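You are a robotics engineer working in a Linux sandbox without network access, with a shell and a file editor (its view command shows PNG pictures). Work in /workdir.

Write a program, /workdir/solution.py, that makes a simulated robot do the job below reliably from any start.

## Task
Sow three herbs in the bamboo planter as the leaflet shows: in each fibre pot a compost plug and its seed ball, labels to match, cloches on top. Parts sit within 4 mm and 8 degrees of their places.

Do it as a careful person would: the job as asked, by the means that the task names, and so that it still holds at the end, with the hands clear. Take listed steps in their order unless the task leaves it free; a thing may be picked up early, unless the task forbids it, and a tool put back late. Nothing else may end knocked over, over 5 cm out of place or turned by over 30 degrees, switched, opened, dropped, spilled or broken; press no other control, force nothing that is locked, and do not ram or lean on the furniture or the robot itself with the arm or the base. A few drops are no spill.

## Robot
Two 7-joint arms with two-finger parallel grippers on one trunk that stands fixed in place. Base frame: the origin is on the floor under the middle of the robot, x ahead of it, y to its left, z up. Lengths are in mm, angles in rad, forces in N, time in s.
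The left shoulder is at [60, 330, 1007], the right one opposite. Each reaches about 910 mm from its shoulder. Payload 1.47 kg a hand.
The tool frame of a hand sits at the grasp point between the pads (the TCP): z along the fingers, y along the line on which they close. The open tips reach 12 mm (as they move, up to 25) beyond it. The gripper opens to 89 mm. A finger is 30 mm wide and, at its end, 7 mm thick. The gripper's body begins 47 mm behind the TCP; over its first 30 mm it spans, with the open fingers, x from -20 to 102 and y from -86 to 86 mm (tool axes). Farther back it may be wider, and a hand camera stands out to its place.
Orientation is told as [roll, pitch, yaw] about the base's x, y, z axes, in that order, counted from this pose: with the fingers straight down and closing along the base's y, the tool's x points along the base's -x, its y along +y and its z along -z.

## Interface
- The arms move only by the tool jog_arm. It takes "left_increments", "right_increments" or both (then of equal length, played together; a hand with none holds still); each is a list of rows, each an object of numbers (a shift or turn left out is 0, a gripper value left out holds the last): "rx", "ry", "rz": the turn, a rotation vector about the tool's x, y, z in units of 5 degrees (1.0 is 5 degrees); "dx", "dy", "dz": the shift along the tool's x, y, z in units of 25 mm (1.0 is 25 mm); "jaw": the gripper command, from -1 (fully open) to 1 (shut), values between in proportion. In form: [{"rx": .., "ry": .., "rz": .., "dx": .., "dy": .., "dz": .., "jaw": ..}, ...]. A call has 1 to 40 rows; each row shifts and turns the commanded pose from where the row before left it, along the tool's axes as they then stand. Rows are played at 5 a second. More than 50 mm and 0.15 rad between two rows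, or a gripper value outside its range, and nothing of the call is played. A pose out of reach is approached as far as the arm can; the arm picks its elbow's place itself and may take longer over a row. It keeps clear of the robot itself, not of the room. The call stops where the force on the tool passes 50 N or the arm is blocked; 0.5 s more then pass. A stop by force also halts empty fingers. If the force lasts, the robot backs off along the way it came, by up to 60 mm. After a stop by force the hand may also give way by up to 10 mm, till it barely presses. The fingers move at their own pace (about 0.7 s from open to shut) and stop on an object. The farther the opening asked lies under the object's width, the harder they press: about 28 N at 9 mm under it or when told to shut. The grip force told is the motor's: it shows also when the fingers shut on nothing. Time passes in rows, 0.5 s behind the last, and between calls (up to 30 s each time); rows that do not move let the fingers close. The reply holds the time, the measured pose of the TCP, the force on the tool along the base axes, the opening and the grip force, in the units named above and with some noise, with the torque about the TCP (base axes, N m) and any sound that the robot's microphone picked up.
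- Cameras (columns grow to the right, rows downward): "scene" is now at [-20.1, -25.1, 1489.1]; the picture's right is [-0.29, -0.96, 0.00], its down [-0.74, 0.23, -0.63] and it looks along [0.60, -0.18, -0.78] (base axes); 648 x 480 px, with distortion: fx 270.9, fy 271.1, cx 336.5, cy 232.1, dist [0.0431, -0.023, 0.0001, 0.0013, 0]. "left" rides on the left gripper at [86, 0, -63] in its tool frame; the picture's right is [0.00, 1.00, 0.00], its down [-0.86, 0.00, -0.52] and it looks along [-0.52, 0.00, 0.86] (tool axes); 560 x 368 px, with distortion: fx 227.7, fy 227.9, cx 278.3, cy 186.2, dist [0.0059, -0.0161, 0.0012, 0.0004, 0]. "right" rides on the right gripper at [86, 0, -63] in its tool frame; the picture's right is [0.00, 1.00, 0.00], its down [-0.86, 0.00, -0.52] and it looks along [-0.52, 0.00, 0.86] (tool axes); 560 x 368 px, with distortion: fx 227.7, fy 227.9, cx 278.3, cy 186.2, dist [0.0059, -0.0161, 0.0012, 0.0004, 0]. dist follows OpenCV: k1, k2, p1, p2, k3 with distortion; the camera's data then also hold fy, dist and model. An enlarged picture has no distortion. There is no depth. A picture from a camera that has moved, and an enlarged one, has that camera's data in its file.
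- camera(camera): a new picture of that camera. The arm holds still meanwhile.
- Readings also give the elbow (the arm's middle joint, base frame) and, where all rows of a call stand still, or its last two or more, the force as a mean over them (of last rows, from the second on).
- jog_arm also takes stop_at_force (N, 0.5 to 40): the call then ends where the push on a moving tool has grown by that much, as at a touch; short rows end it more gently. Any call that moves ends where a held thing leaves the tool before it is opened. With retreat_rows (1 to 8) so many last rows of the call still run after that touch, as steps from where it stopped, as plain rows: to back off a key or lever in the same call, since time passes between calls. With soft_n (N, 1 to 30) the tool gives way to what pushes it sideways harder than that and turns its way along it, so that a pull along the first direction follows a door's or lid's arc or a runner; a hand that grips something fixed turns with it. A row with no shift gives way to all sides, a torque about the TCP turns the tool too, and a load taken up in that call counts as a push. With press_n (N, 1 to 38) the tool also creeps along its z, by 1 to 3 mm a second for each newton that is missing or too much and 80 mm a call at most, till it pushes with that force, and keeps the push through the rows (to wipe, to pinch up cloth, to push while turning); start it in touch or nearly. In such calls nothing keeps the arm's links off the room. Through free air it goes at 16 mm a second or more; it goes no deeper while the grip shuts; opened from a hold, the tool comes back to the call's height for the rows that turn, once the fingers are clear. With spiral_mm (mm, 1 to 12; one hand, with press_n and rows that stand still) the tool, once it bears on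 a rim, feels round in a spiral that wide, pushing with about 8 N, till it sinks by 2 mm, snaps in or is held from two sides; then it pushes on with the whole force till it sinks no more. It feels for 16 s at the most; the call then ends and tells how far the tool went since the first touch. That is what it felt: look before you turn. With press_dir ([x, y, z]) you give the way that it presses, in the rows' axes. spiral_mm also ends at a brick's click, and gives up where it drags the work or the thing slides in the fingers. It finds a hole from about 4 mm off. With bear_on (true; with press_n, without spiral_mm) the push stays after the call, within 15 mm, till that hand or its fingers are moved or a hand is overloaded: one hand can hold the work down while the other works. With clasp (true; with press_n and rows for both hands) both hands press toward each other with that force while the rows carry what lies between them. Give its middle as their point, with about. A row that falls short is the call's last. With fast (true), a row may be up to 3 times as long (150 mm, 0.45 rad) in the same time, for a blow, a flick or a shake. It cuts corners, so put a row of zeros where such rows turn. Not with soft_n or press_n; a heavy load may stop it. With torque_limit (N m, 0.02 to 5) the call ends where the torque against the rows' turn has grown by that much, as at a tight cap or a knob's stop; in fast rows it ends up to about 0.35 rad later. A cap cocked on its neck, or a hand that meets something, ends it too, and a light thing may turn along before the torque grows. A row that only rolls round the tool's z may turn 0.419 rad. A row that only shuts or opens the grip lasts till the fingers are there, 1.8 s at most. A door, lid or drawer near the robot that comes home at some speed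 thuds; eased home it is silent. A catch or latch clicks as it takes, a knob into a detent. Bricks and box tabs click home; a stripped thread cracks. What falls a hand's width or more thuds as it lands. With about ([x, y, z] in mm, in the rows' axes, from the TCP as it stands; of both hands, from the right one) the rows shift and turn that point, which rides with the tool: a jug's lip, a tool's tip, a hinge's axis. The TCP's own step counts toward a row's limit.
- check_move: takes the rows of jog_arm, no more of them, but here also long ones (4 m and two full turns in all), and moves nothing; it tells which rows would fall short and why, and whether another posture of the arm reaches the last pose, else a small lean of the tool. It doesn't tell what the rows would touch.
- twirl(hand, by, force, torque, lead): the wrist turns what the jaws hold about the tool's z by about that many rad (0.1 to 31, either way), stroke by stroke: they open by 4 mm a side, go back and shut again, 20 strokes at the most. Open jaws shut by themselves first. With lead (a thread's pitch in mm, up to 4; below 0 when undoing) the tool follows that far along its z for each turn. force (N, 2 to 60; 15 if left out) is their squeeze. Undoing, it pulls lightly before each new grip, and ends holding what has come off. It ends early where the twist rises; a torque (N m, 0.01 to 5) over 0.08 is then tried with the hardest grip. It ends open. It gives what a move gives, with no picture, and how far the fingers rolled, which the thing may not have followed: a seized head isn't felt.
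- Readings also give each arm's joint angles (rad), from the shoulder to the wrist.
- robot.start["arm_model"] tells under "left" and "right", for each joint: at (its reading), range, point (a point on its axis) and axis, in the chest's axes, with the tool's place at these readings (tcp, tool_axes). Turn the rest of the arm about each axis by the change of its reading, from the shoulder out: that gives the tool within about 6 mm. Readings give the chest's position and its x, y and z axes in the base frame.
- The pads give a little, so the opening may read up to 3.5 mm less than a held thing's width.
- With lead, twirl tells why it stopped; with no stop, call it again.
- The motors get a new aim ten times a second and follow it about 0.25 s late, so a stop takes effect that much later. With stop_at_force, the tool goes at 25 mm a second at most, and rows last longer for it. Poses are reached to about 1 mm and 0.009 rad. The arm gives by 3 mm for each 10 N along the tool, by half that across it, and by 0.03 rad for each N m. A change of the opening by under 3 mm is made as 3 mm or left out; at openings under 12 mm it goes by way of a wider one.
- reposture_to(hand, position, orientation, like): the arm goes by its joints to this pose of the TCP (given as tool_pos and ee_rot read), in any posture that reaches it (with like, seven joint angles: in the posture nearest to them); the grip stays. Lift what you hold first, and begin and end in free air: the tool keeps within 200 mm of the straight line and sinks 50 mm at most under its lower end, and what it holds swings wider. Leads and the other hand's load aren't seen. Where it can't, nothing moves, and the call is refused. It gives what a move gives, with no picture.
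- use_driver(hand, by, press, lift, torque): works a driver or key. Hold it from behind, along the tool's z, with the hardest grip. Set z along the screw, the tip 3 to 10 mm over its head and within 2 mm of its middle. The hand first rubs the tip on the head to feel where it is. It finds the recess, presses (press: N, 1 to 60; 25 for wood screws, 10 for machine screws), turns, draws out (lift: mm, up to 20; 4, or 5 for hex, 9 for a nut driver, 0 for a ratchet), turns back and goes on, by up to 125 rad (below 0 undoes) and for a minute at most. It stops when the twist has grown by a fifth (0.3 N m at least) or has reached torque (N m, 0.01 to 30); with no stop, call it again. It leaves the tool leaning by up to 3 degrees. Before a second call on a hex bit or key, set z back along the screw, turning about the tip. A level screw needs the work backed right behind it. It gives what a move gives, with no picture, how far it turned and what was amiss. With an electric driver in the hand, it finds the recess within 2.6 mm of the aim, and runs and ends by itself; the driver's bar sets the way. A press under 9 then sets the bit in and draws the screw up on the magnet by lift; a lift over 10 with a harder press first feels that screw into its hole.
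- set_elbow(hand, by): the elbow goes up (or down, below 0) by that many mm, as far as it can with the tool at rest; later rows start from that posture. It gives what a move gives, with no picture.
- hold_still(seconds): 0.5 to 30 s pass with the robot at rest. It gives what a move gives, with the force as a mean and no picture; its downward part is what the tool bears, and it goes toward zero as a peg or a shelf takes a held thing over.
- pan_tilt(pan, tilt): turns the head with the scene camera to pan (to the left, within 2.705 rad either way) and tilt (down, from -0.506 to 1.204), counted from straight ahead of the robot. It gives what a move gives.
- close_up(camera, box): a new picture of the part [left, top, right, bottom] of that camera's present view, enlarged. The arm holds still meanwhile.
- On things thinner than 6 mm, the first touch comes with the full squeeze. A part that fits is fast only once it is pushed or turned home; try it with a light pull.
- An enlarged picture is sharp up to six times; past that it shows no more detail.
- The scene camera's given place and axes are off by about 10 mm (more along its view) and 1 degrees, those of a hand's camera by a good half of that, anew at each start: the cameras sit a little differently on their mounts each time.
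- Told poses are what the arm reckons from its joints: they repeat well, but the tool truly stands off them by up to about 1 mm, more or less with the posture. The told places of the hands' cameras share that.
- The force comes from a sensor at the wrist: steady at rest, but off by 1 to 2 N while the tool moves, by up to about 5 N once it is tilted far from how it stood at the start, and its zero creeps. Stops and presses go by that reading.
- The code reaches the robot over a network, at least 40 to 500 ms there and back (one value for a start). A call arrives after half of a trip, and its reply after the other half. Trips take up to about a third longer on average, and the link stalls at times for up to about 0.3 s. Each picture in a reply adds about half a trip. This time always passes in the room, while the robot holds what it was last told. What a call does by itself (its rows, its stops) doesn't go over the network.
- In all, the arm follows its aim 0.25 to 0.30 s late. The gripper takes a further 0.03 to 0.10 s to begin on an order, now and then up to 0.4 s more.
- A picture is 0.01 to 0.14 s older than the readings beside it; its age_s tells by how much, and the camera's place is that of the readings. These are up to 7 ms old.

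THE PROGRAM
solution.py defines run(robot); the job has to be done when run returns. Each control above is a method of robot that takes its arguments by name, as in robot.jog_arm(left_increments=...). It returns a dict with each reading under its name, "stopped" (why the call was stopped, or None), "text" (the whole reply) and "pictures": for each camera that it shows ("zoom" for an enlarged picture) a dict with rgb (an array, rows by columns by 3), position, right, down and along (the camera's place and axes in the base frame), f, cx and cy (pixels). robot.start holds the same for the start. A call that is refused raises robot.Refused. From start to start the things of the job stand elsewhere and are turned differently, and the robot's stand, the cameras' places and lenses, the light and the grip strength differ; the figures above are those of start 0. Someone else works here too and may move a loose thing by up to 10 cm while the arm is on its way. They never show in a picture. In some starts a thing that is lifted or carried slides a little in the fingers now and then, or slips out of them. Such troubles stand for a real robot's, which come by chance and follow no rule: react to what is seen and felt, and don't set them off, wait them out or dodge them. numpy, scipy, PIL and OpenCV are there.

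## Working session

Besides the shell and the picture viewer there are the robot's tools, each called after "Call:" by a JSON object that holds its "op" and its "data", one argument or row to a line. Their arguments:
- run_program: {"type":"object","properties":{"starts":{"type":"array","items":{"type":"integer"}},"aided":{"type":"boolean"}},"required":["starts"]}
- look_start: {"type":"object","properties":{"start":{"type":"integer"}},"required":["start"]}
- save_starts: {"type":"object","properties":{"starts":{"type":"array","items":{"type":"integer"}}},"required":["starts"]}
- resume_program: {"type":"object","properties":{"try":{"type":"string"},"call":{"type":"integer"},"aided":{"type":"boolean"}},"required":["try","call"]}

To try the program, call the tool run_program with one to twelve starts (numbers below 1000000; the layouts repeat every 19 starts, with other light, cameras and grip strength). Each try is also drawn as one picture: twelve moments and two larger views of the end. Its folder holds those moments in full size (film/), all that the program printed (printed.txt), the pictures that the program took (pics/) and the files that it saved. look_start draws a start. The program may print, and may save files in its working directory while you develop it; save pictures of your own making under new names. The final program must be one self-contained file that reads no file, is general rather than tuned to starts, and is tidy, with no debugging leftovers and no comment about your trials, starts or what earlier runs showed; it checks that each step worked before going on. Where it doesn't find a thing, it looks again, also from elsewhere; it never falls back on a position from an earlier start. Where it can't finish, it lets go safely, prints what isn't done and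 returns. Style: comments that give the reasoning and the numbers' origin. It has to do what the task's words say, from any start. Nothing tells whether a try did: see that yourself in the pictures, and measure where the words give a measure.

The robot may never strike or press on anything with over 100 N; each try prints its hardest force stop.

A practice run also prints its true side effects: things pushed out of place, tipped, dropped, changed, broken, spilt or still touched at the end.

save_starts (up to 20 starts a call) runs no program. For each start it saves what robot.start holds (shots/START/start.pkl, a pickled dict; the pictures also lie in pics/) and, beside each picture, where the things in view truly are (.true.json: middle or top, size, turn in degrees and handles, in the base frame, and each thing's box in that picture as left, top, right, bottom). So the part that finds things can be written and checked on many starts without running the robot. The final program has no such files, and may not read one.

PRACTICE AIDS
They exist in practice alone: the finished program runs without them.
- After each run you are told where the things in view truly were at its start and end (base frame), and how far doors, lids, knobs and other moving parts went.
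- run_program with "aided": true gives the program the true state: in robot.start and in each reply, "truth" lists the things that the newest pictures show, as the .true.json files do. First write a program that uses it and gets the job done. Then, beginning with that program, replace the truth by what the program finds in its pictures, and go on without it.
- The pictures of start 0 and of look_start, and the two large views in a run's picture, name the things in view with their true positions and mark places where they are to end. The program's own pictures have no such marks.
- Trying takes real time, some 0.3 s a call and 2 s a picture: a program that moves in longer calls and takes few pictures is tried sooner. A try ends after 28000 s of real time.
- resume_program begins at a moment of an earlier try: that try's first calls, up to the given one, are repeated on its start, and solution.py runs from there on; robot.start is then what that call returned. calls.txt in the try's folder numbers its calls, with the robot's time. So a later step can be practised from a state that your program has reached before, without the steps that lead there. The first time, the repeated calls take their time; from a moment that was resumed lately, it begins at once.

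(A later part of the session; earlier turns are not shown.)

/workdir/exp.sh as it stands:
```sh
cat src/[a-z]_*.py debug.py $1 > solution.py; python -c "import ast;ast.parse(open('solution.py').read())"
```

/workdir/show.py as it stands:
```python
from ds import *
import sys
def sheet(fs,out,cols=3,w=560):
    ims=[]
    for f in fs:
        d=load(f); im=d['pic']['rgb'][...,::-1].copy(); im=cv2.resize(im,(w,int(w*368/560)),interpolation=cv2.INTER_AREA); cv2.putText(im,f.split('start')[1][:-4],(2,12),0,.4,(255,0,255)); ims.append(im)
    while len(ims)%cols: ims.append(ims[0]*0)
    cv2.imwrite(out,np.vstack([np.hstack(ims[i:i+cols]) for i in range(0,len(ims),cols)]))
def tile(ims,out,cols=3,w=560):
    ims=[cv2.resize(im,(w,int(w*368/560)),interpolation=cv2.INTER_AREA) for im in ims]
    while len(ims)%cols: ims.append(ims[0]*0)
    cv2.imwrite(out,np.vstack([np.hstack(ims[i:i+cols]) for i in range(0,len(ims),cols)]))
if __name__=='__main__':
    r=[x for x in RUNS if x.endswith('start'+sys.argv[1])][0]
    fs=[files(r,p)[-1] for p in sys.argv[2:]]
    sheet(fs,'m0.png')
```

```bash
cd /workdir; (echo "_SAB={'compost plug':2};_SEED=1;_LO=7;_HI=10;_STOP='seed ball'"; cat x_sab.py) > x_tmp.py; sh exp.sh x_tmp.py; cat sm.py; cat debug.py; cat chk.py
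```

```text
"compact summary of a run's logs"
import sys,glob,re
for d in sorted(glob.glob(f'runs/{sys.argv[1]}_*')):
    L=open(d+'/log.txt').read().split('\n'); worst={}; ev=[]
    for l in L:
        m=re.search(r'INSPECT (?:red |yellow |blue )?(\D+) (\d) ([\d.]+) \[.*\] ([\d.]+)',l)
        if m: worst.setdefault(m[1].split()[-1],{})[m[2]]=(float(m[3]),float(m[4]))
        c=l[1:].split(' ')[0]
        if 'PRINT' in l and 'Not done: the' not in l or 'sits' in l: ev.append(c+':'+re.sub(r'.*PRINT (Station )?','',l).replace('the ','')[:48])
        if 'SABOT' in l: ev.append(c+':SAB')
        if 'STRAY True' in l: ev.append(c+':'+re.sub(r'\.\d+','',re.sub(r'.*STRAY True .*?([A-Z])',r'\1',l,count=1)).split('|')[0].replace('None','').strip())
        if 'Trace' in l: ev.append('CRASH')
    n=re.search(r'SURVEY (\d+)','\n'.join(L)); cen=sum('SEAT' in a and 'True' in a and 'INSPECT' not in b and 'SEAT' not in b and 'STRAY' not in b for a,b in zip(L,L[1:]))
    print(d[9:],'n',n and n[1],' '.join(f"{k}:{max(a for a,_ in v.values()):.1f}/{max(b for _,b in v.values()):.0f}" for k,v in worst.items()),'centre',cen,'notdone',sum('Not done' in l for l in L))
    out=[]
    for e in ev:
        if e.split(':',1)[-1] not in [o.split(':',1)[-1] for o in out[-3:]]: out.append(e)
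    if out: print('     ',' | '.join(out[:30]))


# ---- development layer (not part of the final program)
import pickle as _pickle, time as _time, traceback as _tb, builtins as _b
np.set_printoptions(precision=2, suppress=True, linewidth=200)
_LOG=open('log.txt','w'); _S={'n':0,'calls':0,'truth':[],'t':0,'tag':''}
def _log(*a): _LOG.write(f"[{_S['calls']} {_S['t']:.0f}s] "+' '.join(str(x) for x in a)+'\n'); _LOG.flush()
def print(*a): _log('PRINT',*a); _b.print(*a)
class _R:
    def __init__(s,r): s.r=r; s.start=r.start; s.Refused=r.Refused
    def __getattr__(s,k):
        f=getattr(s.r,k)
        def g(**kw):
            assert _S['calls']<900,'dev cap'
            rep=f(**kw); _S['calls']+=1; _S['t']=rep.get('time',_S['t'])
            if rep.get('truth'): _S['truth']=rep['truth']
            if k in('camera','close_up'):
                pic=dict(list(rep['pictures'].values())[0]); pic['png']=cv2.imencode('.png',pic.pop('rgb')[...,::-1])[1]; _S['n']+=1
                w=_S['w']; a=w.arm; P=lambda p:None if p is None else (p.p,p.R)
                _pickle.dump(dict(pic=pic,cam=kw['camera'],truth=rep.get('truth'),pose=P(a.tool),width=a.opening,mount=P(a.mount),gains=a.gains,grip=P(a.grip) if a.load else None,planter=P(w.table.planter) if w.table else None,leaflet=P(w.table.leaflet) if w.table else None,
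                    parts=[(type(p).__name__,p.colour and p.colour.__name__,P(p.pose),p.station,p.sunk,p is a.load) for p in w.table.parts] if w.table else []),open(f"{_S['n']:03d}_{_S['tag']}.pkl",'wb'))
            else:
                ex=[l[:160] for l in rep['text'].split('\n') if not l.startswith(('left','right','time','chest','head'))]
                if ex: _log('   reply',ex,rep.get('right_tool_pos'),rep.get('right_force'),rep.get('right_grip_width'))
                _S['rep']=rep
            return rep
        return g
def _wrap(cls,name,post):
    f=getattr(cls,name)
    def g(self,*a,**k):
        old=_S['tag']
        if name in('line_up','inspect'): _S['tag']=f"{type(a[0]).__name__}{a[1]}_{name}"
        if name=='take': _S['tag']=f"{type(a[0]).__name__}_take"
        if name in('search','survey'): _S['tag']=name
        try: r=f(self,*a,**k); post(self,r,*a,**k)
        finally: _S['tag']=old
        return r
    setattr(cls,name,g)
def _truth(key,near):
    T=[t for t in _S['truth'] if key in t['name']]
    if not T: return ''
    t=min(T,key=lambda t:np.linalg.norm(near-t['centre'])); return f"| est-true {near-t['centre']} tilt {t['tilt']}"
def _mv(s,r,*goals,**k):
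    g=goals[-1]; e=s.tool.p-g.p; w=Rotation.from_matrix(s.tool.R@g.pose.R.T).as_rotvec(degrees=True); rep=_S['rep']
    _log('  move',g.p.round(1),round(g.heading),round(g.pitch,1),'top',round(max(x.p[2] for x in goals)),k,'err',e.round(1),w.round(1),'q',np.round(rep['right_joint angles'],1),'F',rep['right_force'],s.opening,s.squeeze,'' if r else 'STOPPED')
_wrap(Arm,'move',_mv)
_wrap(Arm,'set_jaws',lambda s,r,o:_log('  jaws',o,s.opening,s.squeeze))
_pf=Part.fit
def _fit(s,view,start,moves,reach,pivot=None):
    f=_pf(s,view,start,moves,reach,pivot)
    if s.pose is not None and (type(s) is not Label or pivot) and 'inspect' not in _S['tag']: _log('  fit',_S['n'],s,f'm {f.match:.2f} seen {f.seen:.2f} d',(f.pose.p-start.p)@_S['w'].table.planter.R,f'tilt {f.pose.tilt:.1f}',_truth(s.name,f.pose([0,0,s.height/2])))
    return f
Part.fit=_fit
_wrap(Label,'locate',lambda s,f,v,p,r:s.pose is not None and _log('  fit',_S['n'],s,f'm {f.match:.2f} d',f.pose.p-p.p,f'tilt {f.pose.tilt:.1f} yaw {f.pose.yaw:.1f}',_truth(s.name,f.pose([0,0,s.height/2]))))
_wrap(Table,'try_seat',lambda s,r,v,p,st:_log('  SEAT',_S['n'],p,st,r,*([(s.seat(p,st).inverse()(p.middle))[:2],round(p.pose.tilt,1)] if r else [])))
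_wrap(Table,"track_planter",lambda s,r,*a:_log("  planter",r,s.planter.p,round(s.planter.yaw,2)))
_wrap(Table,'notice_stray',lambda s,r,*a:_log('STRAY',r,*([s.parts[-1],type(s.parts[-1]).__name__,s.parts[-1].pose.p,round(s.parts[-1].pose.tilt),s.parts[-1].station,_truth(s.parts[-1].name,s.parts[-1].middle)] if r else [])))
_wrap(Sower,'survey',lambda s,r:_log('SURVEY',len(s.table.parts),s.table.planter.p,round(s.table.planter.yaw,1),'mount',s.arm.mount.p,Rotation.from_matrix(s.arm.mount.R).as_rotvec(degrees=True),[h.__name__ for h in s.table.herbs],s.table.leaflet and s.table.leaflet.p,[(str(p),p.pose.p.round().tolist()) for p in s.table.parts]))
_sm=solve_mount
def solve_mount(x):
    r=_sm(x); _log('misfit',r[2]); return r
_wrap(Sower,'search',lambda s,r,*a:None)
_wrap(Sower,'plan',lambda s,r,p,st:_log('PLAN',p,st,p.pose.p.round(),type(p).__name__,'tilt',round(p.pose.tilt),*(['take',round(r.take.heading),round(r.take.pitch),'put',round(r.put.heading),round(r.put.pitch),r.put.p.round(),r.seats] if r else ['none'])))
_wrap(Sower,'take',lambda s,r,*a:None)
_wrap(Sower,'line_up',lambda s,r,*a:None)
_wrap(Sower,'inspect',lambda s,r,p,st:_log('INSPECT',p,st,round(s.table.miss(p,st),2),(s.table.seat(p,st).inverse()(p.middle))[:2],round(p.pose.tilt,1)))
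_init=Sower.__init__
def _i(s,r): _S['w']=s; _init(s,r)
Sower.__init__=_i
_run=run
def run(robot):
    try: _run(_R(robot))
    except Exception: _log(_tb.format_exc()); raise
    _log('END cpu',_time.process_time())
import numpy as np,sys
def chk(n,pl,yaw,parts):
    """parts: 15 xyz in the order printed (pot, plug, ball, label, cloche) x3"""
    a=np.radians(yaw);R=np.array([[np.cos(a),-np.sin(a)],[np.sin(a),np.cos(a)]])
    P=np.array(parts,float).reshape(3,5,3);Z=[777,772,791,794,814];w=[0]*5;ok=True
    for k in range(5):
        used=[]
        for i in range(3):
            q=R.T@(P[i,k,:2]-pl);y=46.15 if k==3 else -10.8
            s=int(np.argmin([abs(q[0]-x) for x in(-88,0,88)]));used.append(s)
            d=np.linalg.norm([q[0]-(-88,0,88)[s],q[1]-y,P[i,k,2]-Z[k]]);w[k]=max(w[k],d)
        if sorted(used)!=[0,1,2] or (k in(2,3) and used!=[0,1,2]): ok=False
    print(n,'OK ' if ok and max(w)<4 else 'BAD',np.round(w,1))
if __name__=='__main__':
  for l in sys.stdin:
    if l.strip():
        v=[float(x) for x in l.split()];chk(int(v[0]),np.array(v[1:3]),v[3],v[4:])
```

Call:
{"op": "run_program", "data": {
  "starts": [7,16,18,13,2,9],
  "aided": true
}}

```text
start 7: the program ran to its end; ended at 577 s after 289 calls; force stops 0; side effects: none; picture: runs/063_start7/film.png
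truly, at the start (base frame, mm): bamboo planter middle [644.0, -226.0, 757.0], turned -54.0 degrees; fibre pot middle [411.0, -162.0, 769.0], turned -41.0 degrees; compost plug middle [332.0, -113.0, 761.0], turned -20.0 degrees; red seed ball middle [539.0, -293.0, 761.0], turned -43.0 degrees; red basil label middle [605.0, -399.0, 794.0], turned -46.0 degrees; clear cloche middle [742.0, -472.0, 780.0], turned -35.0 degrees; fibre pot middle [481.0, -109.0, 769.0], turned -42.0 degrees; compost plug middle [381.0, -53.0, 761.0], turned -30.0 degrees; yellow seed ball middle [466.0, -225.0, 761.0], turned -43.0 degrees; yellow dill label middle [640.0, -434.0, 794.0], turned -46.0 degrees; clear cloche middle [827.0, -337.0, 780.0], turned -58.0 degrees; fibre pot middle [604.0, 24.0, 769.0], turned -69.0 degrees; compost plug middle [452.0, 44.0, 761.0], turned -31.0 degrees; blue seed ball middle [503.0, -259.0, 761.0], turned -43.0 degrees; blue parsley label middle [570.0, -363.0, 794.0], turned -46.0 degrees; clear cloche middle [863.0, -513.0, 780.0], turned -23.0 degrees
truly, at the end (base frame, mm): bamboo planter middle [644.0, -226.0, 757.0], turned -54.0 degrees; fibre pot middle [635.0, -232.0, 777.0], turned -42.0 degrees; compost plug middle [634.0, -233.0, 772.0], turned 45.0 degrees; red seed ball middle [540.0, -288.0, 761.0], turned -42.0 degrees; red basil label middle [605.0, -399.0, 794.0], turned -46.0 degrees; clear cloche middle [742.0, -472.0, 780.0], turned -35.0 degrees; fibre pot middle [688.0, -304.0, 777.0], turned -103.0 degrees; compost plug middle [582.0, -161.0, 772.0], turned 134.0 degrees; yellow seed ball middle [466.0, -220.0, 761.0], turned -43.0 degrees; yellow dill label middle [640.0, -434.0, 794.0], turned -46.0 degrees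; clear cloche middle [827.0, -337.0, 780.0], turned -58.0 degrees; fibre pot middle [584.0, -162.0, 777.0], turned -69.0 degrees; compost plug middle [688.0, -304.0, 772.0], turned -31.0 degrees; blue seed ball middle [503.0, -254.0, 761.0], turned -42.0 degrees; blue parsley label middle [570.0, -363.0, 794.0], turned -46.0 degrees; clear cloche middle [863.0, -513.0, 780.0], turned -23.0 degrees

start 16: the program ran to its end; ended at 407 s after 182 calls; force stops 0; side effects: none; picture: runs/063_start16/film.png
truly, at the start (base frame, mm): bamboo planter middle [649.0, -228.0, 757.0], turned -57.0 degrees; fibre pot middle [388.0, -159.0, 769.0], turned -48.0 degrees; compost plug middle [335.0, -97.0, 761.0], turned -51.0 degrees; red seed ball middle [543.0, -303.0, 761.0], turned -38.0 degrees; red basil label middle [638.0, -406.0, 794.0], turned -43.0 degrees; clear cloche middle [756.0, -507.0, 780.0], turned -54.0 degrees; fibre pot middle [482.0, -105.0, 769.0], turned -45.0 degrees; compost plug middle [418.0, -71.0, 761.0], turned -45.0 degrees; yellow seed ball middle [464.0, -241.0, 761.0], turned -38.0 degrees; yellow dill label middle [674.0, -440.0, 794.0], turned -43.0 degrees; clear cloche middle [792.0, -381.0, 780.0], turned -57.0 degrees; fibre pot middle [522.0, -14.0, 769.0], turned -43.0 degrees; compost plug middle [479.0, 56.0, 761.0], turned -32.0 degrees; blue seed ball middle [504.0, -272.0, 761.0], turned -38.0 degrees; blue parsley label middle [601.0, -373.0, 794.0], turned -43.0 degrees; clear cloche middle [857.0, -557.0, 780.0], turned -29.0 degrees
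truly, at the end (base frame, mm): bamboo planter middle [649.0, -228.0, 757.0], turned -57.0 degrees; fibre pot middle [592.0, -161.0, 777.0], turned -47.0 degrees; compost plug middle [688.0, -308.0, 772.0], turned -72.0 degrees; red seed ball middle [543.0, -303.0, 761.0], turned -38.0 degrees; red basil label middle [638.0, -406.0, 794.0], turned -43.0 degrees; clear cloche middle [756.0, -507.0, 780.0], turned -54.0 degrees; fibre pot middle [689.0, -309.0, 777.0], turned -45.0 degrees; compost plug middle [591.0, -160.0, 772.0], turned -79.0 degrees; yellow seed ball middle [464.0, -241.0, 761.0], turned -38.0 degrees; yellow dill label middle [674.0, -440.0, 794.0], turned -43.0 degrees; clear cloche middle [792.0, -381.0, 780.0], turned -57.0 degrees; fibre pot middle [641.0, -234.0, 777.0], turned -44.0 degrees; compost plug middle [641.0, -235.0, 772.0], turned -32.0 degrees; blue seed ball middle [504.0, -272.0, 761.0], turned -38.0 degrees; blue parsley label middle [601.0, -373.0, 794.0], turned -43.0 degrees; clear cloche middle [857.0, -557.0, 780.0], turned -29.0 degrees

start 18: the program ran to its end; ended at 623 s after 284 calls; force stops 0; side effects: sow plug on the floor; picture: runs/063_start18/film.png
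truly, at the start (base frame, mm): bamboo planter middle [655.0, -230.0, 757.0], turned -34.0 degrees; fibre pot middle [402.0, -157.0, 769.0], turned -45.0 degrees; compost plug middle [338.0, -109.0, 761.0], turned -60.0 degrees; red seed ball middle [523.0, -291.0, 761.0], turned -40.0 degrees; red basil label middle [640.0, -403.0, 794.0], turned -42.0 degrees; clear cloche middle [756.0, -521.0, 780.0], turned -54.0 degrees; fibre pot middle [473.0, -89.0, 769.0], turned -42.0 degrees; compost plug middle [401.0, -37.0, 761.0], turned -63.0 degrees; yellow seed ball middle [447.0, -227.0, 761.0], turned -40.0 degrees; yellow dill label middle [676.0, -436.0, 794.0], turned -42.0 degrees; clear cloche middle [842.0, -346.0, 780.0], turned -36.0 degrees; fibre pot middle [540.0, -29.0, 769.0], turned -44.0 degrees; compost plug middle [478.0, 28.0, 761.0], turned -72.0 degrees; blue seed ball middle [485.0, -259.0, 761.0], turned -40.0 degrees; blue parsley label middle [603.0, -369.0, 794.0], turned -42.0 degrees; clear cloche middle [914.0, -462.0, 780.0], turned -21.0 degrees
truly, at the end (base frame, mm): bamboo planter middle [655.0, -230.0, 757.0], turned -34.0 degrees; fibre pot middle [650.0, -238.0, 777.0], turned -45.0 degrees; compost plug middle [650.0, -240.0, 772.0], turned -61.0 degrees; red seed ball middle [523.0, -291.0, 761.0], turned -40.0 degrees; red basil label middle [640.0, -403.0, 794.0], turned -42.0 degrees; clear cloche middle [756.0, -521.0, 780.0], turned -54.0 degrees; fibre pot middle [723.0, -287.0, 777.0], turned -43.0 degrees; compost plug middle [667.0, 412.0, 19.0], turned 21.0 degrees; yellow seed ball middle [447.0, -227.0, 761.0], turned -40.0 degrees; yellow dill label middle [676.0, -436.0, 794.0], turned -42.0 degrees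; clear cloche middle [842.0, -346.0, 780.0], turned -36.0 degrees; fibre pot middle [575.0, -189.0, 777.0], turned 110.0 degrees; compost plug middle [721.0, -288.0, 772.0], turned -1.0 degrees; blue seed ball middle [485.0, -259.0, 761.0], turned -40.0 degrees; blue parsley label middle [603.0, -369.0, 794.0], turned -42.0 degrees; clear cloche middle [914.0, -462.0, 780.0], turned -21.0 degrees

start 13: the program ran to its end; ended at 412 s after 214 calls; force stops 0; side effects: none; picture: runs/063_start13/film.png
truly, at the start (base frame, mm): bamboo planter middle [691.0, -211.0, 757.0], turned -46.0 degrees; fibre pot middle [396.0, -176.0, 769.0], turned -44.0 degrees; compost plug middle [342.0, -106.0, 761.0], turned -73.0 degrees; red seed ball middle [553.0, -280.0, 761.0], turned -45.0 degrees; red basil label middle [653.0, -349.0, 794.0], turned -29.0 degrees; clear cloche middle [734.0, -481.0, 780.0], turned -36.0 degrees; fibre pot middle [476.0, -104.0, 769.0], turned -55.0 degrees; compost plug middle [392.0, -47.0, 761.0], turned -49.0 degrees; yellow seed ball middle [482.0, -210.0, 761.0], turned -45.0 degrees; yellow dill label middle [697.0, -373.0, 794.0], turned -29.0 degrees; clear cloche middle [813.0, -389.0, 780.0], turned -62.0 degrees; fibre pot middle [539.0, -27.0, 769.0], turned -69.0 degrees; compost plug middle [415.0, 36.0, 761.0], turned -33.0 degrees; blue seed ball middle [518.0, -245.0, 761.0], turned -45.0 degrees; blue parsley label middle [609.0, -325.0, 794.0], turned -29.0 degrees; clear cloche middle [908.0, -480.0, 780.0], turned -59.0 degrees
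truly, at the end (base frame, mm): bamboo planter middle [691.0, -211.0, 757.0], turned -46.0 degrees; fibre pot middle [622.0, -156.0, 777.0], turned -44.0 degrees; compost plug middle [621.0, -155.0, 772.0], turned 95.0 degrees; red seed ball middle [553.0, -280.0, 761.0], turned -45.0 degrees; red basil label middle [653.0, -349.0, 794.0], turned -29.0 degrees; clear cloche middle [734.0, -481.0, 780.0], turned -36.0 degrees; fibre pot middle [744.0, -283.0, 777.0], turned -57.0 degrees; compost plug middle [684.0, -218.0, 772.0], turned -140.0 degrees; yellow seed ball middle [482.0, -210.0, 761.0], turned -45.0 degrees; yellow dill label middle [697.0, -373.0, 794.0], turned -29.0 degrees; clear cloche middle [813.0, -389.0, 780.0], turned -62.0 degrees; fibre pot middle [684.0, -219.0, 777.0], turned -68.0 degrees; compost plug middle [744.0, -282.0, 772.0], turned -28.0 degrees; blue seed ball middle [518.0, -245.0, 761.0], turned -44.0 degrees; blue parsley label middle [609.0, -325.0, 794.0], turned -29.0 degrees; clear cloche middle [908.0, -480.0, 780.0], turned -59.0 degrees

start 2: the program ran to its end; ended at 380 s after 189 calls; force stops 0; side effects: none; picture: runs/063_start2/film.png
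truly, at the start (base frame, mm): bamboo planter middle [650.0, -238.0, 757.0], turned -51.0 degrees; fibre pot middle [393.0, -155.0, 769.0], turned -65.0 degrees; compost plug middle [311.0, -63.0, 761.0], turned -13.0 degrees; red seed ball middle [531.0, -322.0, 761.0], turned -44.0 degrees; red basil label middle [626.0, -399.0, 794.0], turned -52.0 degrees; clear cloche middle [736.0, -513.0, 780.0], turned -48.0 degrees; fibre pot middle [475.0, -97.0, 769.0], turned -37.0 degrees; compost plug middle [407.0, -55.0, 761.0], turned -38.0 degrees; yellow seed ball middle [459.0, -253.0, 761.0], turned -44.0 degrees; yellow dill label middle [657.0, -438.0, 794.0], turned -52.0 degrees; clear cloche middle [848.0, -357.0, 780.0], turned -48.0 degrees; fibre pot middle [542.0, -25.0, 769.0], turned -34.0 degrees; compost plug middle [487.0, 55.0, 761.0], turned -9.0 degrees; blue seed ball middle [495.0, -288.0, 761.0], turned -44.0 degrees; blue parsley label middle [595.0, -360.0, 794.0], turned -52.0 degrees; clear cloche middle [867.0, -540.0, 780.0], turned -28.0 degrees
truly, at the end (base frame, mm): bamboo planter middle [650.0, -238.0, 757.0], turned -51.0 degrees; fibre pot middle [587.0, -178.0, 777.0], turned -63.0 degrees; compost plug middle [643.0, -245.0, 772.0], turned -13.0 degrees; red seed ball middle [531.0, -322.0, 761.0], turned -44.0 degrees; red basil label middle [626.0, -399.0, 794.0], turned -52.0 degrees; clear cloche middle [736.0, -513.0, 780.0], turned -48.0 degrees; fibre pot middle [698.0, -314.0, 777.0], turned -37.0 degrees; compost plug middle [698.0, -314.0, 772.0], turned -61.0 degrees; yellow seed ball middle [459.0, -253.0, 761.0], turned -44.0 degrees; yellow dill label middle [657.0, -438.0, 794.0], turned -52.0 degrees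; clear cloche middle [848.0, -357.0, 780.0], turned -48.0 degrees; fibre pot middle [642.0, -246.0, 777.0], turned -33.0 degrees; compost plug middle [587.0, -177.0, 772.0], turned 2.0 degrees; blue seed ball middle [495.0, -288.0, 761.0], turned -44.0 degrees; blue parsley label middle [595.0, -360.0, 794.0], turned -52.0 degrees; clear cloche middle [867.0, -540.0, 780.0], turned -28.0 degrees

start 9: the program ran to its end; ended at 354 s after 184 calls; force stops 0; side effects: none; picture: runs/063_start9/film.png
truly, at the start (base frame, mm): bamboo planter middle [664.0, -217.0, 757.0], turned -67.0 degrees; fibre pot middle [385.0, -145.0, 769.0], turned -38.0 degrees; compost plug middle [327.0, -76.0, 761.0], turned -36.0 degrees; red seed ball middle [525.0, -286.0, 761.0], turned -47.0 degrees; red basil label middle [604.0, -395.0, 794.0], turned -45.0 degrees; clear cloche middle [733.0, -472.0, 780.0], turned -45.0 degrees; fibre pot middle [498.0, -103.0, 769.0], turned -45.0 degrees; compost plug middle [382.0, -27.0, 761.0], turned -54.0 degrees; yellow seed ball middle [457.0, -213.0, 761.0], turned -47.0 degrees; yellow dill label middle [639.0, -430.0, 794.0], turned -45.0 degrees; clear cloche middle [829.0, -396.0, 780.0], turned -47.0 degrees; fibre pot middle [605.0, 23.0, 769.0], turned -51.0 degrees; compost plug middle [432.0, 36.0, 761.0], turned -54.0 degrees; blue seed ball middle [491.0, -249.0, 761.0], turned -47.0 degrees; blue parsley label middle [569.0, -359.0, 794.0], turned -45.0 degrees; clear cloche middle [817.0, -536.0, 780.0], turned -37.0 degrees
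truly, at the end (base frame, mm): bamboo planter middle [664.0, -217.0, 757.0], turned -67.0 degrees; fibre pot middle [619.0, -142.0, 777.0], turned -39.0 degrees; compost plug middle [654.0, -221.0, 772.0], turned -38.0 degrees; red seed ball middle [525.0, -286.0, 761.0], turned -47.0 degrees; red basil label middle [604.0, -395.0, 794.0], turned -45.0 degrees; clear cloche middle [733.0, -472.0, 780.0], turned -45.0 degrees; fibre pot middle [689.0, -303.0, 777.0], turned -45.0 degrees; compost plug middle [689.0, -303.0, 772.0], turned -49.0 degrees; yellow seed ball middle [457.0, -213.0, 761.0], turned -47.0 degrees; yellow dill label middle [639.0, -430.0, 794.0], turned -45.0 degrees; clear cloche middle [829.0, -396.0, 780.0], turned -47.0 degrees; fibre pot middle [654.0, -223.0, 777.0], turned -49.0 degrees; compost plug middle [619.0, -141.0, 772.0], turned -178.0 degrees; blue seed ball middle [491.0, -249.0, 761.0], turned -47.0 degrees; blue parsley label middle [569.0, -359.0, 794.0], turned -45.0 degrees; clear cloche middle [817.0, -536.0, 780.0], turned -37.0 degrees
```

```bash
cd /workdir; python sm.py 063; grep -n "PLAN compost\|SABOT\|STRAY\|PRINT" runs/063_start7/log.txt | cut -c1-220 | head -50; echo; grep -n "PLAN compost\|SABOT\|STRAY\|PRINT" runs/063_start18/log.txt | cut -c1-220 | head -40
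```

```text
start13 n 15 pot:1.3/1 plug:1.3/1 centre 1 notdone 0
      80:SAB | 83:3: compost plug slipped out of fingers. | 94:Plug [ 546 -164  754] 80 | 118:Plug [ 419 -168  754] 80 | 153:Plug [443 -66 739] 0 | 195:Plug [437 -75 739] 0
start16 n 15 pot:1.1/0 plug:1.2/1 centre 0 notdone 0
      73:SAB | 76:3: compost plug slipped out of fingers. | 87:Plug [ 411 -100  754] 80 | 111:Plug [ 470 -179  739 ] 0 | 154:1: compost plug slipped out of fingers. | 165:Plug [387 -96 739 ] 0
start18 n 15 pot:1.1/0 plug:1.4/1 centre 0 notdone 10
      22:3: fibre pot is not where it was. | 31:Pot [622  19  738] 0 | 91:SAB | 94:3: compost plug slipped out of fingers. | 105:Plug [ 610 -138  772] 0 | 135:2: compost plug slipped out of fingers. | 247:The hand finds no compost plug that it can get a
start2 n 15 pot:1.5/1 plug:1.2/1 centre 1 notdone 0
      76:SAB | 79:3: compost plug slipped out of fingers. | 90:Plug [ 533 -165  772 ] 0 | 120:2: compost plug slipped out of fingers. | 131:Plug [532 -60 753] 80 | 172:Plug [427 -42 738 ] 0
start7 n 15 pot:0.9/1 plug:1.8/1 centre 1 notdone 0
      72:SAB | 75:3: compost plug slipped out of fingers. | 86:Plug [ 414 -184  782] 180 | 109:Plug [ 510 -201.    754] 80 | 152:Plug [421 -79  754] 80 | 171:Plug [501  79 754] 80 | 189:Plug [437 -53 820] 167 | 214:Plug [392  -6 754] 80 | 234:Plug [432 -60 739] 0
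start9 n 15 pot:1.1/1 plug:0.9/1 centre 0 notdone 0
      79:SAB | 82:3: compost plug slipped out of fingers. | 93:Plug [ 497 -117  739] 0 | 121:2: compost plug slipped out of fingers. | 132:Plug [534 -53 754] 80 | 167:Plug [437 -63  739] 0
72:[64 126s] PLAN compost plug 2 [380. -52. 740.] Plug tilt 0 take 120 0 put 120 0 [ 686. -303.  832.] True
80:[72 140s] SABOTAGE compost plug 7
81:[75 143s] PRINT Station 3: the compost plug slipped out of the fingers.
94:[86 163s] STRAY True compost plug Plug [ 414.58 -184.93  782.55] 180 None | est-true [-0.42  0.07  0.05] tilt 180
95:[86 163s] PLAN compost plug 2 [ 332. -113.  740.] Plug tilt 0 take 120 0 put 120 0 [ 683. -307.  832.] True
104:[95 182s] SABOTAGE compost plug 10
105:[98 185s] PRINT Station 3: the compost plug slipped out of the fingers.
118:[109 204s] STRAY True compost plug Plug [ 510.79 -201.    754.63] 80 None | est-true [-0.32 -0.03 -0.64] tilt 80
119:[109 204s] PLAN compost plug 2 [453.  43. 740.] Plug tilt 0 take 120 0 put 120 0 [ 683. -307.  832.] True
150:[132 246s] PLAN compost plug 1 [ 511. -201.  755.] Plug tilt 80 take 195 5 put 120 5 [431. -59. 773.] False
172:[152 286s] STRAY True compost plug Plug [421.48 -79.1  754.63] 80 None | est-true [-0.01  0.83  0.36] tilt 80
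173:[152 286s] PLAN compost plug 1 [ 415. -185.  783.] Plug tilt 180 take 120 -30 put 128 33 [528.  34. 777.] False
194:[171 327s] STRAY True compost plug Plug [501.51  79.59 754.63] 80 None | est-true [ 0.07 -0.76 -0.64] tilt 80
195:[171 327s] PLAN compost plug 1 [421. -79. 755.] Plug tilt 80 take 243 -17 put 120 63 [426. -49. 784.] False
215:[189 369s] STRAY True compost plug Plug [437.07 -53.51 820.09] 167 None | est-true [ 2.23  3.75 38.11] tilt 0
216:[189 369s] PLAN compost plug 1 [437. -54. 820.] Plug tilt 167 take 233 62 put 126 -25 [426. -51. 773.] False
242:[214 428s] STRAY True compost plug Plug [392.82  -6.21 754.63] 80 None | est-true [-0.86 -0.43 -0.64] tilt 80
243:[214 428s] PLAN compost plug 1 [393.  -6. 755.] Plug tilt 80 take 126 -35 put 120 45 [427. -51. 787.] False
265:[234 472s] STRAY True compost plug Plug [432.11 -60.09 739.55] 0 None | est-true [ 0.11 -0.09  0.05] tilt 0
266:[234 472s] PLAN compost plug 1 [432. -60. 740.] Plug tilt 0 take 120 0 put 120 0 [ 635. -233.  832.] True
290:[254 507s] PLAN compost plug 0 [502.  80. 755.] Plug tilt 80 take 120 -35 put 120 45 [427. -51. 787.] False
309:[272 544s] STRAY True compost plug Plug [432.61 -60.52 739.55] 0 None | est-true [-0.39  0.48  0.05] tilt 0
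310:[272 544s] PLAN compost plug 0 [433. -61. 740.] Plug tilt 0 take 120 0 put 120 0 [ 583. -161.  832.] True

14:[22 61s] PRINT Station 3: the fibre pot is not where it was.
26:[31 81s] STRAY True fibre pot Pot [622.67  19.9  738.35] 0 None | est-true [-0.33 -0.1  -1.15] tilt 0
93:[81 187s] PLAN compost plug 2 [479.  28. 738.] Plug tilt 0 take 150 0 put 150 0 [ 721. -287.  831.] True
103:[91 204s] SABOTAGE compost plug 10
104:[94 207s] PRINT Station 3: the compost plug slipped out of the fingers.
118:[105 227s] STRAY True compost plug Plug [ 610.84 -138.52  772.35] 0 None | est-true [-0.16  0.48 -1.15] tilt 0
119:[105 227s] PLAN compost plug 2 [ 611. -139.  772.] Plug tilt 0 take 75 0 put 150 0 [ 722. -287.  831.] True
141:[123 261s] PLAN compost plug 1 [402. -37. 738.] Plug tilt 0 take 150 0 put 150 0 [ 648. -238.  831.] True
151:[132 278s] SABOTAGE compost plug 7
153:[135 282s] PRINT Station 2: the compost plug slipped out of the fingers.
165:[146 301s] STRAY False
172:[150 311s] STRAY False
179:[154 323s] STRAY False
186:[158 332s] STRAY False
193:[162 341s] STRAY False
200:[166 352s] STRAY False
207:[170 361s] STRAY False
214:[174 370s] STRAY False
223:[181 389s] STRAY False
231:[186 401s] STRAY False
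232:[186 401s] PLAN compost plug 1 [ 339. -109.  738.] Plug tilt 0 take 150 0 put 150 0 [ 646. -242.  831.] True
262:[209 440s] STRAY False
268:[213 450s] STRAY False
274:[217 461s] STRAY False
280:[221 471s] STRAY False
286:[225 480s] STRAY False
293:[230 493s] STRAY False
299:[234 502s] STRAY False
305:[238 511s] STRAY False
311:[242 523s] STRAY False
318:[247 534s] STRAY False
319:[247 534s] PRINT The hand finds no compost plug that it can get at.
325:[251 541s] STRAY False
332:[256 551s] STRAY False
338:[260 561s] STRAY False
344:[264 572s] STRAY False
351:[269 583s] STRAY False
357:[273 592s] STRAY False
363:[277 604s] STRAY False
370:[282 615s] STRAY False
```

```bash
cd /workdir; sed -n 195,245p runs/063_start7/log.txt | cut -c1-230; ls runs/063_start7 | tr '\n' ' '
```

```text
[171 327s] PLAN compost plug 1 [421. -79. 755.] Plug tilt 80 take 243 -17 put 120 63 [426. -49. 784.] False
[172 334s]   jaws 60.0 59.9 0.1
[173 338s]   move [386.4 -15.2 867.7] 243 -17.0 top 941 {'pace': 40.0} err [ 0.2 -0.4  0.3] [ 0.2 -0.1 -0.2] q [ 0.3  0.3  0.5  2.  -0.2  1.2 -0.1] F [-0.7, -0.1, -0.6] 59.9 0.0 
[174 340s]   move [386.4 -15.2 827.7] 243 -17.0 top 828 {'pace': 10.0, 'touch': 8.0} err [ 0.1  0.3 -0.1] [ 0.1 -0.   0.2] q [ 0.3  0.4  0.6  2.  -0.3  1.1 -0.1] F [-0.8, -0.2, -0.6] 59.9 0.0 
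[176 342s]   move [440.  -42.1 827.7] 243 -17.0 top 828 {'pace': 40.0} err [0.1 0.  0.4] [ 0.1 -0.   0.2] q [ 0.2  0.4  0.5  1.9 -0.3  1.2 -0.2] F [-0.4, 0.1, -0.6] 59.9 0.0 
[177 342s]   fit 44 compost plug m 0.99 seen 0.98 d [ 0.16 -0.44  0.13] tilt 79.6 | est-true [-0.21  0.38  0.62] tilt 80
[178 346s]   move [439.9 -42.7 774.5] 243 -16.6 top 774 {'pace': 6.0, 'touch': 4.0} err [-0.5  0.9  0.3] [-0.2  0.2 -0. ] q [ 0.3  0.6  0.5  1.9 -0.4  1.  -0.1] F [-0.6, -0.5, -0.6] 59.9 0.1 
[179 347s]   jaws 40.0 43.5 7.7
[180 348s]   move [439.4 -41.8 808.9] 243 -16.9 top 809 {'pace': 12.0} err [ 0.1 -0.2 -0.1] [ 0.   0.1 -0. ] q [ 0.3  0.5  0.5  1.9 -0.4  1.1 -0.2] F [-0.7, -0.2, -0.9] 43.5 7.6 
[181 355s]   move [426.  -49.3 817.7] 120 63.0 top 818 {'pace': 30.0} err [ 0.3 -0.3 -0.1] [ 0.   0.2 -0. ] q [ 0.9  0.6  0.2  1.8 -0.9  1.6  2.6] F [-1.0, 0.1, -0.8] 43.5 7.9 
[182 357s]    reply ["stopped in row 10 (right hand): the force on the tool changed by as much as was asked; the commanded pose now lies on the row's line, as far along as the tool g"] [426.2, -49.7, 785.8] [-0.8, 0.0, -0.1] 43.5
[182 357s]   move [426.  -49.3 779.7] 120 63.0 top 780 {'pace': 4.0, 'touch': 3.0} err [ 0.2 -0.4  6.1] [-0.   0.1  0. ] q [ 0.9  0.7  0.1  1.8 -0.9  1.5  2.7] F [-0.8, 0.0, -0.1] 43.5 7.8 STOPPED
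[183 358s]   jaws 52.0 52.1 0.1
[184 360s]   move [426.2 -49.8 830.8] 120 63.0 top 831 {'pace': 15.0} err [ 0.   0.6 -0.2] [0.  0.1 0.1] q [ 0.9  0.6  0.2  1.8 -0.9  1.6  2.6] F [-0.9, -0.1, -0.7] 52.1 0.1 
[185 365s]   move [399.1 -26.5 940.9] 217 20.0 top 941 {'pace': 40.0} err [-0.6  0.7 -0.1] [ 0.2 -0.  -0.2] q [ 1.1 -0.2 -0.3  2.5 -0.2  0.5  0.2] F [-0.9, -0.4, -1.0] 52.1 0.0 
[186 366s]   jaws 89.0 88.8 0.1
[188 369s]   move [441.7 -82.  940.9] 217 20.0 top 941 {'pace': 40.0} err [ 0.6 -0.3 -0.4] [ 0.2 -0.  -0.2] q [ 1.  -0.3 -0.5  2.5 -0.2  0.5  0. ] F [-1.1, -0.1, -0.7] 88.8 0.1 
[188 369s]   jaws 89.0 88.8 0.1
[189 369s]   SEAT 46 compost plug 0 False
[189 369s]   SEAT 46 compost plug 1 False
[189 369s] STRAY True compost plug Plug [437.07 -53.51 820.09] 167 None | est-true [ 2.23  3.75 38.11] tilt 0
[189 369s] PLAN compost plug 1 [437. -54. 820.] Plug tilt 167 take 233 62 put 126 -25 [426. -51. 773.] False
[190 375s]   jaws 60.0 59.9 0.1
[191 378s]   move [377.  -33.4 904.5] 233 62.4 top 940 {'pace': 40.0} err [ 0.6 -0.2 -0.1] [0.1 0.1 0.2] q [ 1.2  0.2 -0.7  2.9 -0.5 -1.1  0.2] F [-1.1, -0.5, -0.8] 59.7 0.1 
[192 381s]   move [377.  -33.4 864.5] 233 62.4 top 865 {'pace': 10.0, 'touch': 8.0} err [-0.  -0.3 -0.5] [0.  0.  0.1] q [ 1.1  0.5 -0.6  2.9 -0.4 -1.3  0.2] F [-1.1, -0.5, -0.8] 59.9 0.0 
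[194 383s]   move [424.9 -69.6 864.5] 233 62.4 top 865 {'pace': 40.0} err [0.3 0.1 0.3] [0.1 0.1 0.2] q [ 1.   0.5 -0.7  2.8 -0.7 -1.3  0.3] F [-1.3, -0.5, -1.2] 59.9 0.1 
[195 383s]   fit 48 compost plug m 0.96 seen 0.59 d [  3.06 -11.61   0.9 ] tilt 176.5 | est-true [-1.38 -1.13 38.53] tilt 0
[196 386s]   move [424.  -72.4 864.3] 240 78.1 top 864 {'pace': 40.0} err [0.2 0.3 0.2] [ 0.2 -0.2  0.1] q [ 0.5  0.8 -0.3  2.6 -0.8 -1.7 -0. ] F [-1.2, -0.4, -1.3] 59.9 0.0 
[197 387s]   move [424.  -72.4 861.1] 240 78.1 top 861 {'pace': 10.0, 'touch': 8.0} err [0.3 0.3 0.3] [ 0.1 -0.2  0. ] q [ 0.4  0.8 -0.2  2.6 -0.8 -1.6 -0.1] F [-1.2, -0.5, -0.7] 59.9 0.2 
[198 387s]   fit 49 compost plug m 0.66 seen 0.58 d [-0.06 -0.97 -0.59] tilt 174.9 | est-true [-1.69 -1.35 37.98] tilt 0
[199 391s]   move [423.6 -72.2 785. ] 240 79.5 top 785 {'pace': 6.0, 'touch': 4.0} err [0.5 0.4 0.8] [0.1 0.2 0.1] q [ 0.   1.1  0.1  2.5 -0.9 -1.5 -0.4] F [-1.0, -0.8, -0.8] 59.9 0.0 
[200 392s]   jaws 40.0 43.5 9.0
[201 394s]   move [424.1 -71.8 819.9] 240 79.5 top 820 {'pace': 12.0} err [0.2 0.2 0.2] [0.1 0.2 0. ] q [-0.1  0.9  0.2  2.6 -0.9 -1.5 -0.4] F [-0.7, -0.9, -1.1] 43.5 8.5 
[202 400s]   move [425.8 -51.1 820.1] 126 -25.0 top 820 {'pace': 30.0} err [0.2 0.7 0.2] [-0.  -0.3  0. ] q [-0.2  1.   1.   1.6  2.7 -1.  -1.4] F [-0.7, -0.7, -1.0] 43.5 8.4 
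[203 402s]   move [425.8 -51.1 807.4] 126 -25.0 top 807 {'pace': 10.0, 'touch': 8.0} err [ 0.5 -0.4 -0.3] [-0.   0.2 -0. ] q [-0.2  1.   1.   1.6  2.7 -1.  -1.4] F [-0.8, -0.5, -0.7] 43.5 8.5 
[204 404s]    reply ["stopped in row 11 (right hand): the force on the tool changed by as much as was asked; the commanded pose now lies on the row's line, as far along as the tool g"] [426.9, -50.7, 773.9] [-0.8, -0.7, -0.8] 43.5
[204 404s]   move [425.8 -51.1 769.4] 126 -25.0 top 769 {'pace': 4.0, 'touch': 3.0} err [1.1 0.4 4.5] [-0.  -0.3 -0.1] q [-0.2  1.   1.   1.6  2.7 -0.9 -1.4] F [-0.8, -0.7, -0.8] 43.5 8.3 STOPPED
[205 405s]   jaws 52.0 52.1 0.1
[206 407s]   move [426.9 -50.7 831.8] 126 -24.8 top 832 {'pace': 15.0} err [-0.6  0.3 -0. ] [ 0.1 -0.2  0. ] q [-0.2  1.   1.1  1.6  2.7 -1.  -1.4] F [-0.9, -0.6, -0.7] 52.1 0.1 
[207 410s]   move [ 371.4  -92.3 1069.6] 126 -24.8 top 1070 {} err [-0.3 -0.1 -0.2] [ 0.1 -0.1  0. ] q [-0.5  0.7  1.6  1.5  2.8 -1.5 -1.2] F [-0.8, -0.9, -0.4] 52.1 0.0 
[209 422s]   move [399.3 -27.6 980.9] 217 20.0 top 1100 {'pace': 40.0} err [-2.2 -0.4 -1.9] [-0.3 -0.1  0.2] q [ 0.  -0.4  0.7  2.4  0.3  0.7 -0.2] F [-0.9, -0.8, -0.6] 52.1 0.0 
[210 425s]   move [399.3 -27.6 940.9] 217 20.0 top 941 {'pace': 10.0, 'touch': 8.0} err [-0.5 -0.5 -0.8] [-0.3 -0.1  0.2] q [-0.  -0.3  0.7  2.5  0.3  0.6 -0.2] F [-0.9, -0.6, -0.8] 52.1 0.0 
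[211 426s]   jaws 89.0 88.8 0.0
[213 428s]   move [441.7 -83.2 940.9] 217 20.0 top 941 {'pace': 40.0} err [-0.4  0.1 -0.8] [ 0.3 -0.2  0.2] q [-0.  -0.3  0.6  2.5  0.3  0.6 -0.3] F [-1.0, -0.5, -0.7] 88.8 0.1 
[213 428s]   jaws 89.0 88.8 0.1
[214 428s]   SEAT 51 compost plug 0 False
[214 428s]   SEAT 51 compost plug 1 False
[214 428s] STRAY True compost plug Plug [392.82  -6.21 754.63] 80 None | est-true [-0.86 -0.43 -0.64] tilt 80
[214 428s] PLAN compost plug 1 [393.  -6. 755.] Plug tilt 80 take 126 -35 put 120 45 [427. -51. 787.] False
[215 436s]   jaws 60.0 59.9 0.2
[216 441s]   move [370.3 -77.8 868.7] 126 -35.0 top 940 {'pace': 40.0} err [-0.2  0.   0.2] [0. 0. 0.] q [-0.3  0.   0.7  2.4  0.7  1.   0.9] F [-0.4, -0.7, -0.6] 59.9 0.1 
001_survey.pkl 002_survey.pkl 003_survey.pkl 004_survey.pkl 005_survey.pkl 006_survey.pkl 007_survey.pkl 008_survey.pkl 009_survey.pkl 010_survey.pkl 011_Pot_take.pkl 012_Pot2_line_up.pkl 013_Pot2_inspect.pkl 014_Pot_take.pkl 015_Pot1_line_up.pkl 016_Pot1_inspect.pkl 017_Pot_take.pkl 018_Pot_take.pkl 019_Pot0_line_up.pkl 020_Pot0_inspect.pkl 021_Plug_take.pkl 022_.pkl 023_search.pkl 024_search.pkl 025_Plug_take.pkl 026_Plug_take.pkl 027_.pkl 028_search.pkl 029_search.pkl 030_Plug_take.pkl 031_Plug2_line_up.pkl 032_Plug2_line_up.pkl 033_Plug2_inspect.pkl 034_Plug2_inspect.pkl 035_Plug_take.pkl 036_Plug_take.pkl 037_search.pkl 038_search.pkl 039_Plug_take.pkl 040_Plug_take.pkl 041_search.pkl 042_search.pkl 043_Plug_take.pkl 044_Plug_take.pkl 045_search.pkl 046_search.pkl 047_Plug_take.pkl 048_Plug_take.pkl 049_Plug_take.pkl 050_search.pkl 051_search.pkl 052_Plug_take.pkl 053_Plug_take.pkl 054_Plug_take.pkl 055_search.pkl 056_search.pkl 057_Plug_take.pkl 058_Plug_take.pkl 059_Plug1_line_up.pkl 060_Plug1_inspect.pkl 061_Plug_take.pkl 062_Plug_take.pkl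 063_search.pkl 064_search.pkl 065_Plug_take.pkl 066_Plug_take.pkl 067_Plug0_line_up.pkl 068_Plug0_inspect.pkl calls.txt film film.png log.txt pics printed.txt solution.py 
```

```bash
cd /workdir; cat src/[a-z]_*.py > lib.py; python dl.py 063_start7 45 46 47 48 49 51
```

```text
(no output)
```

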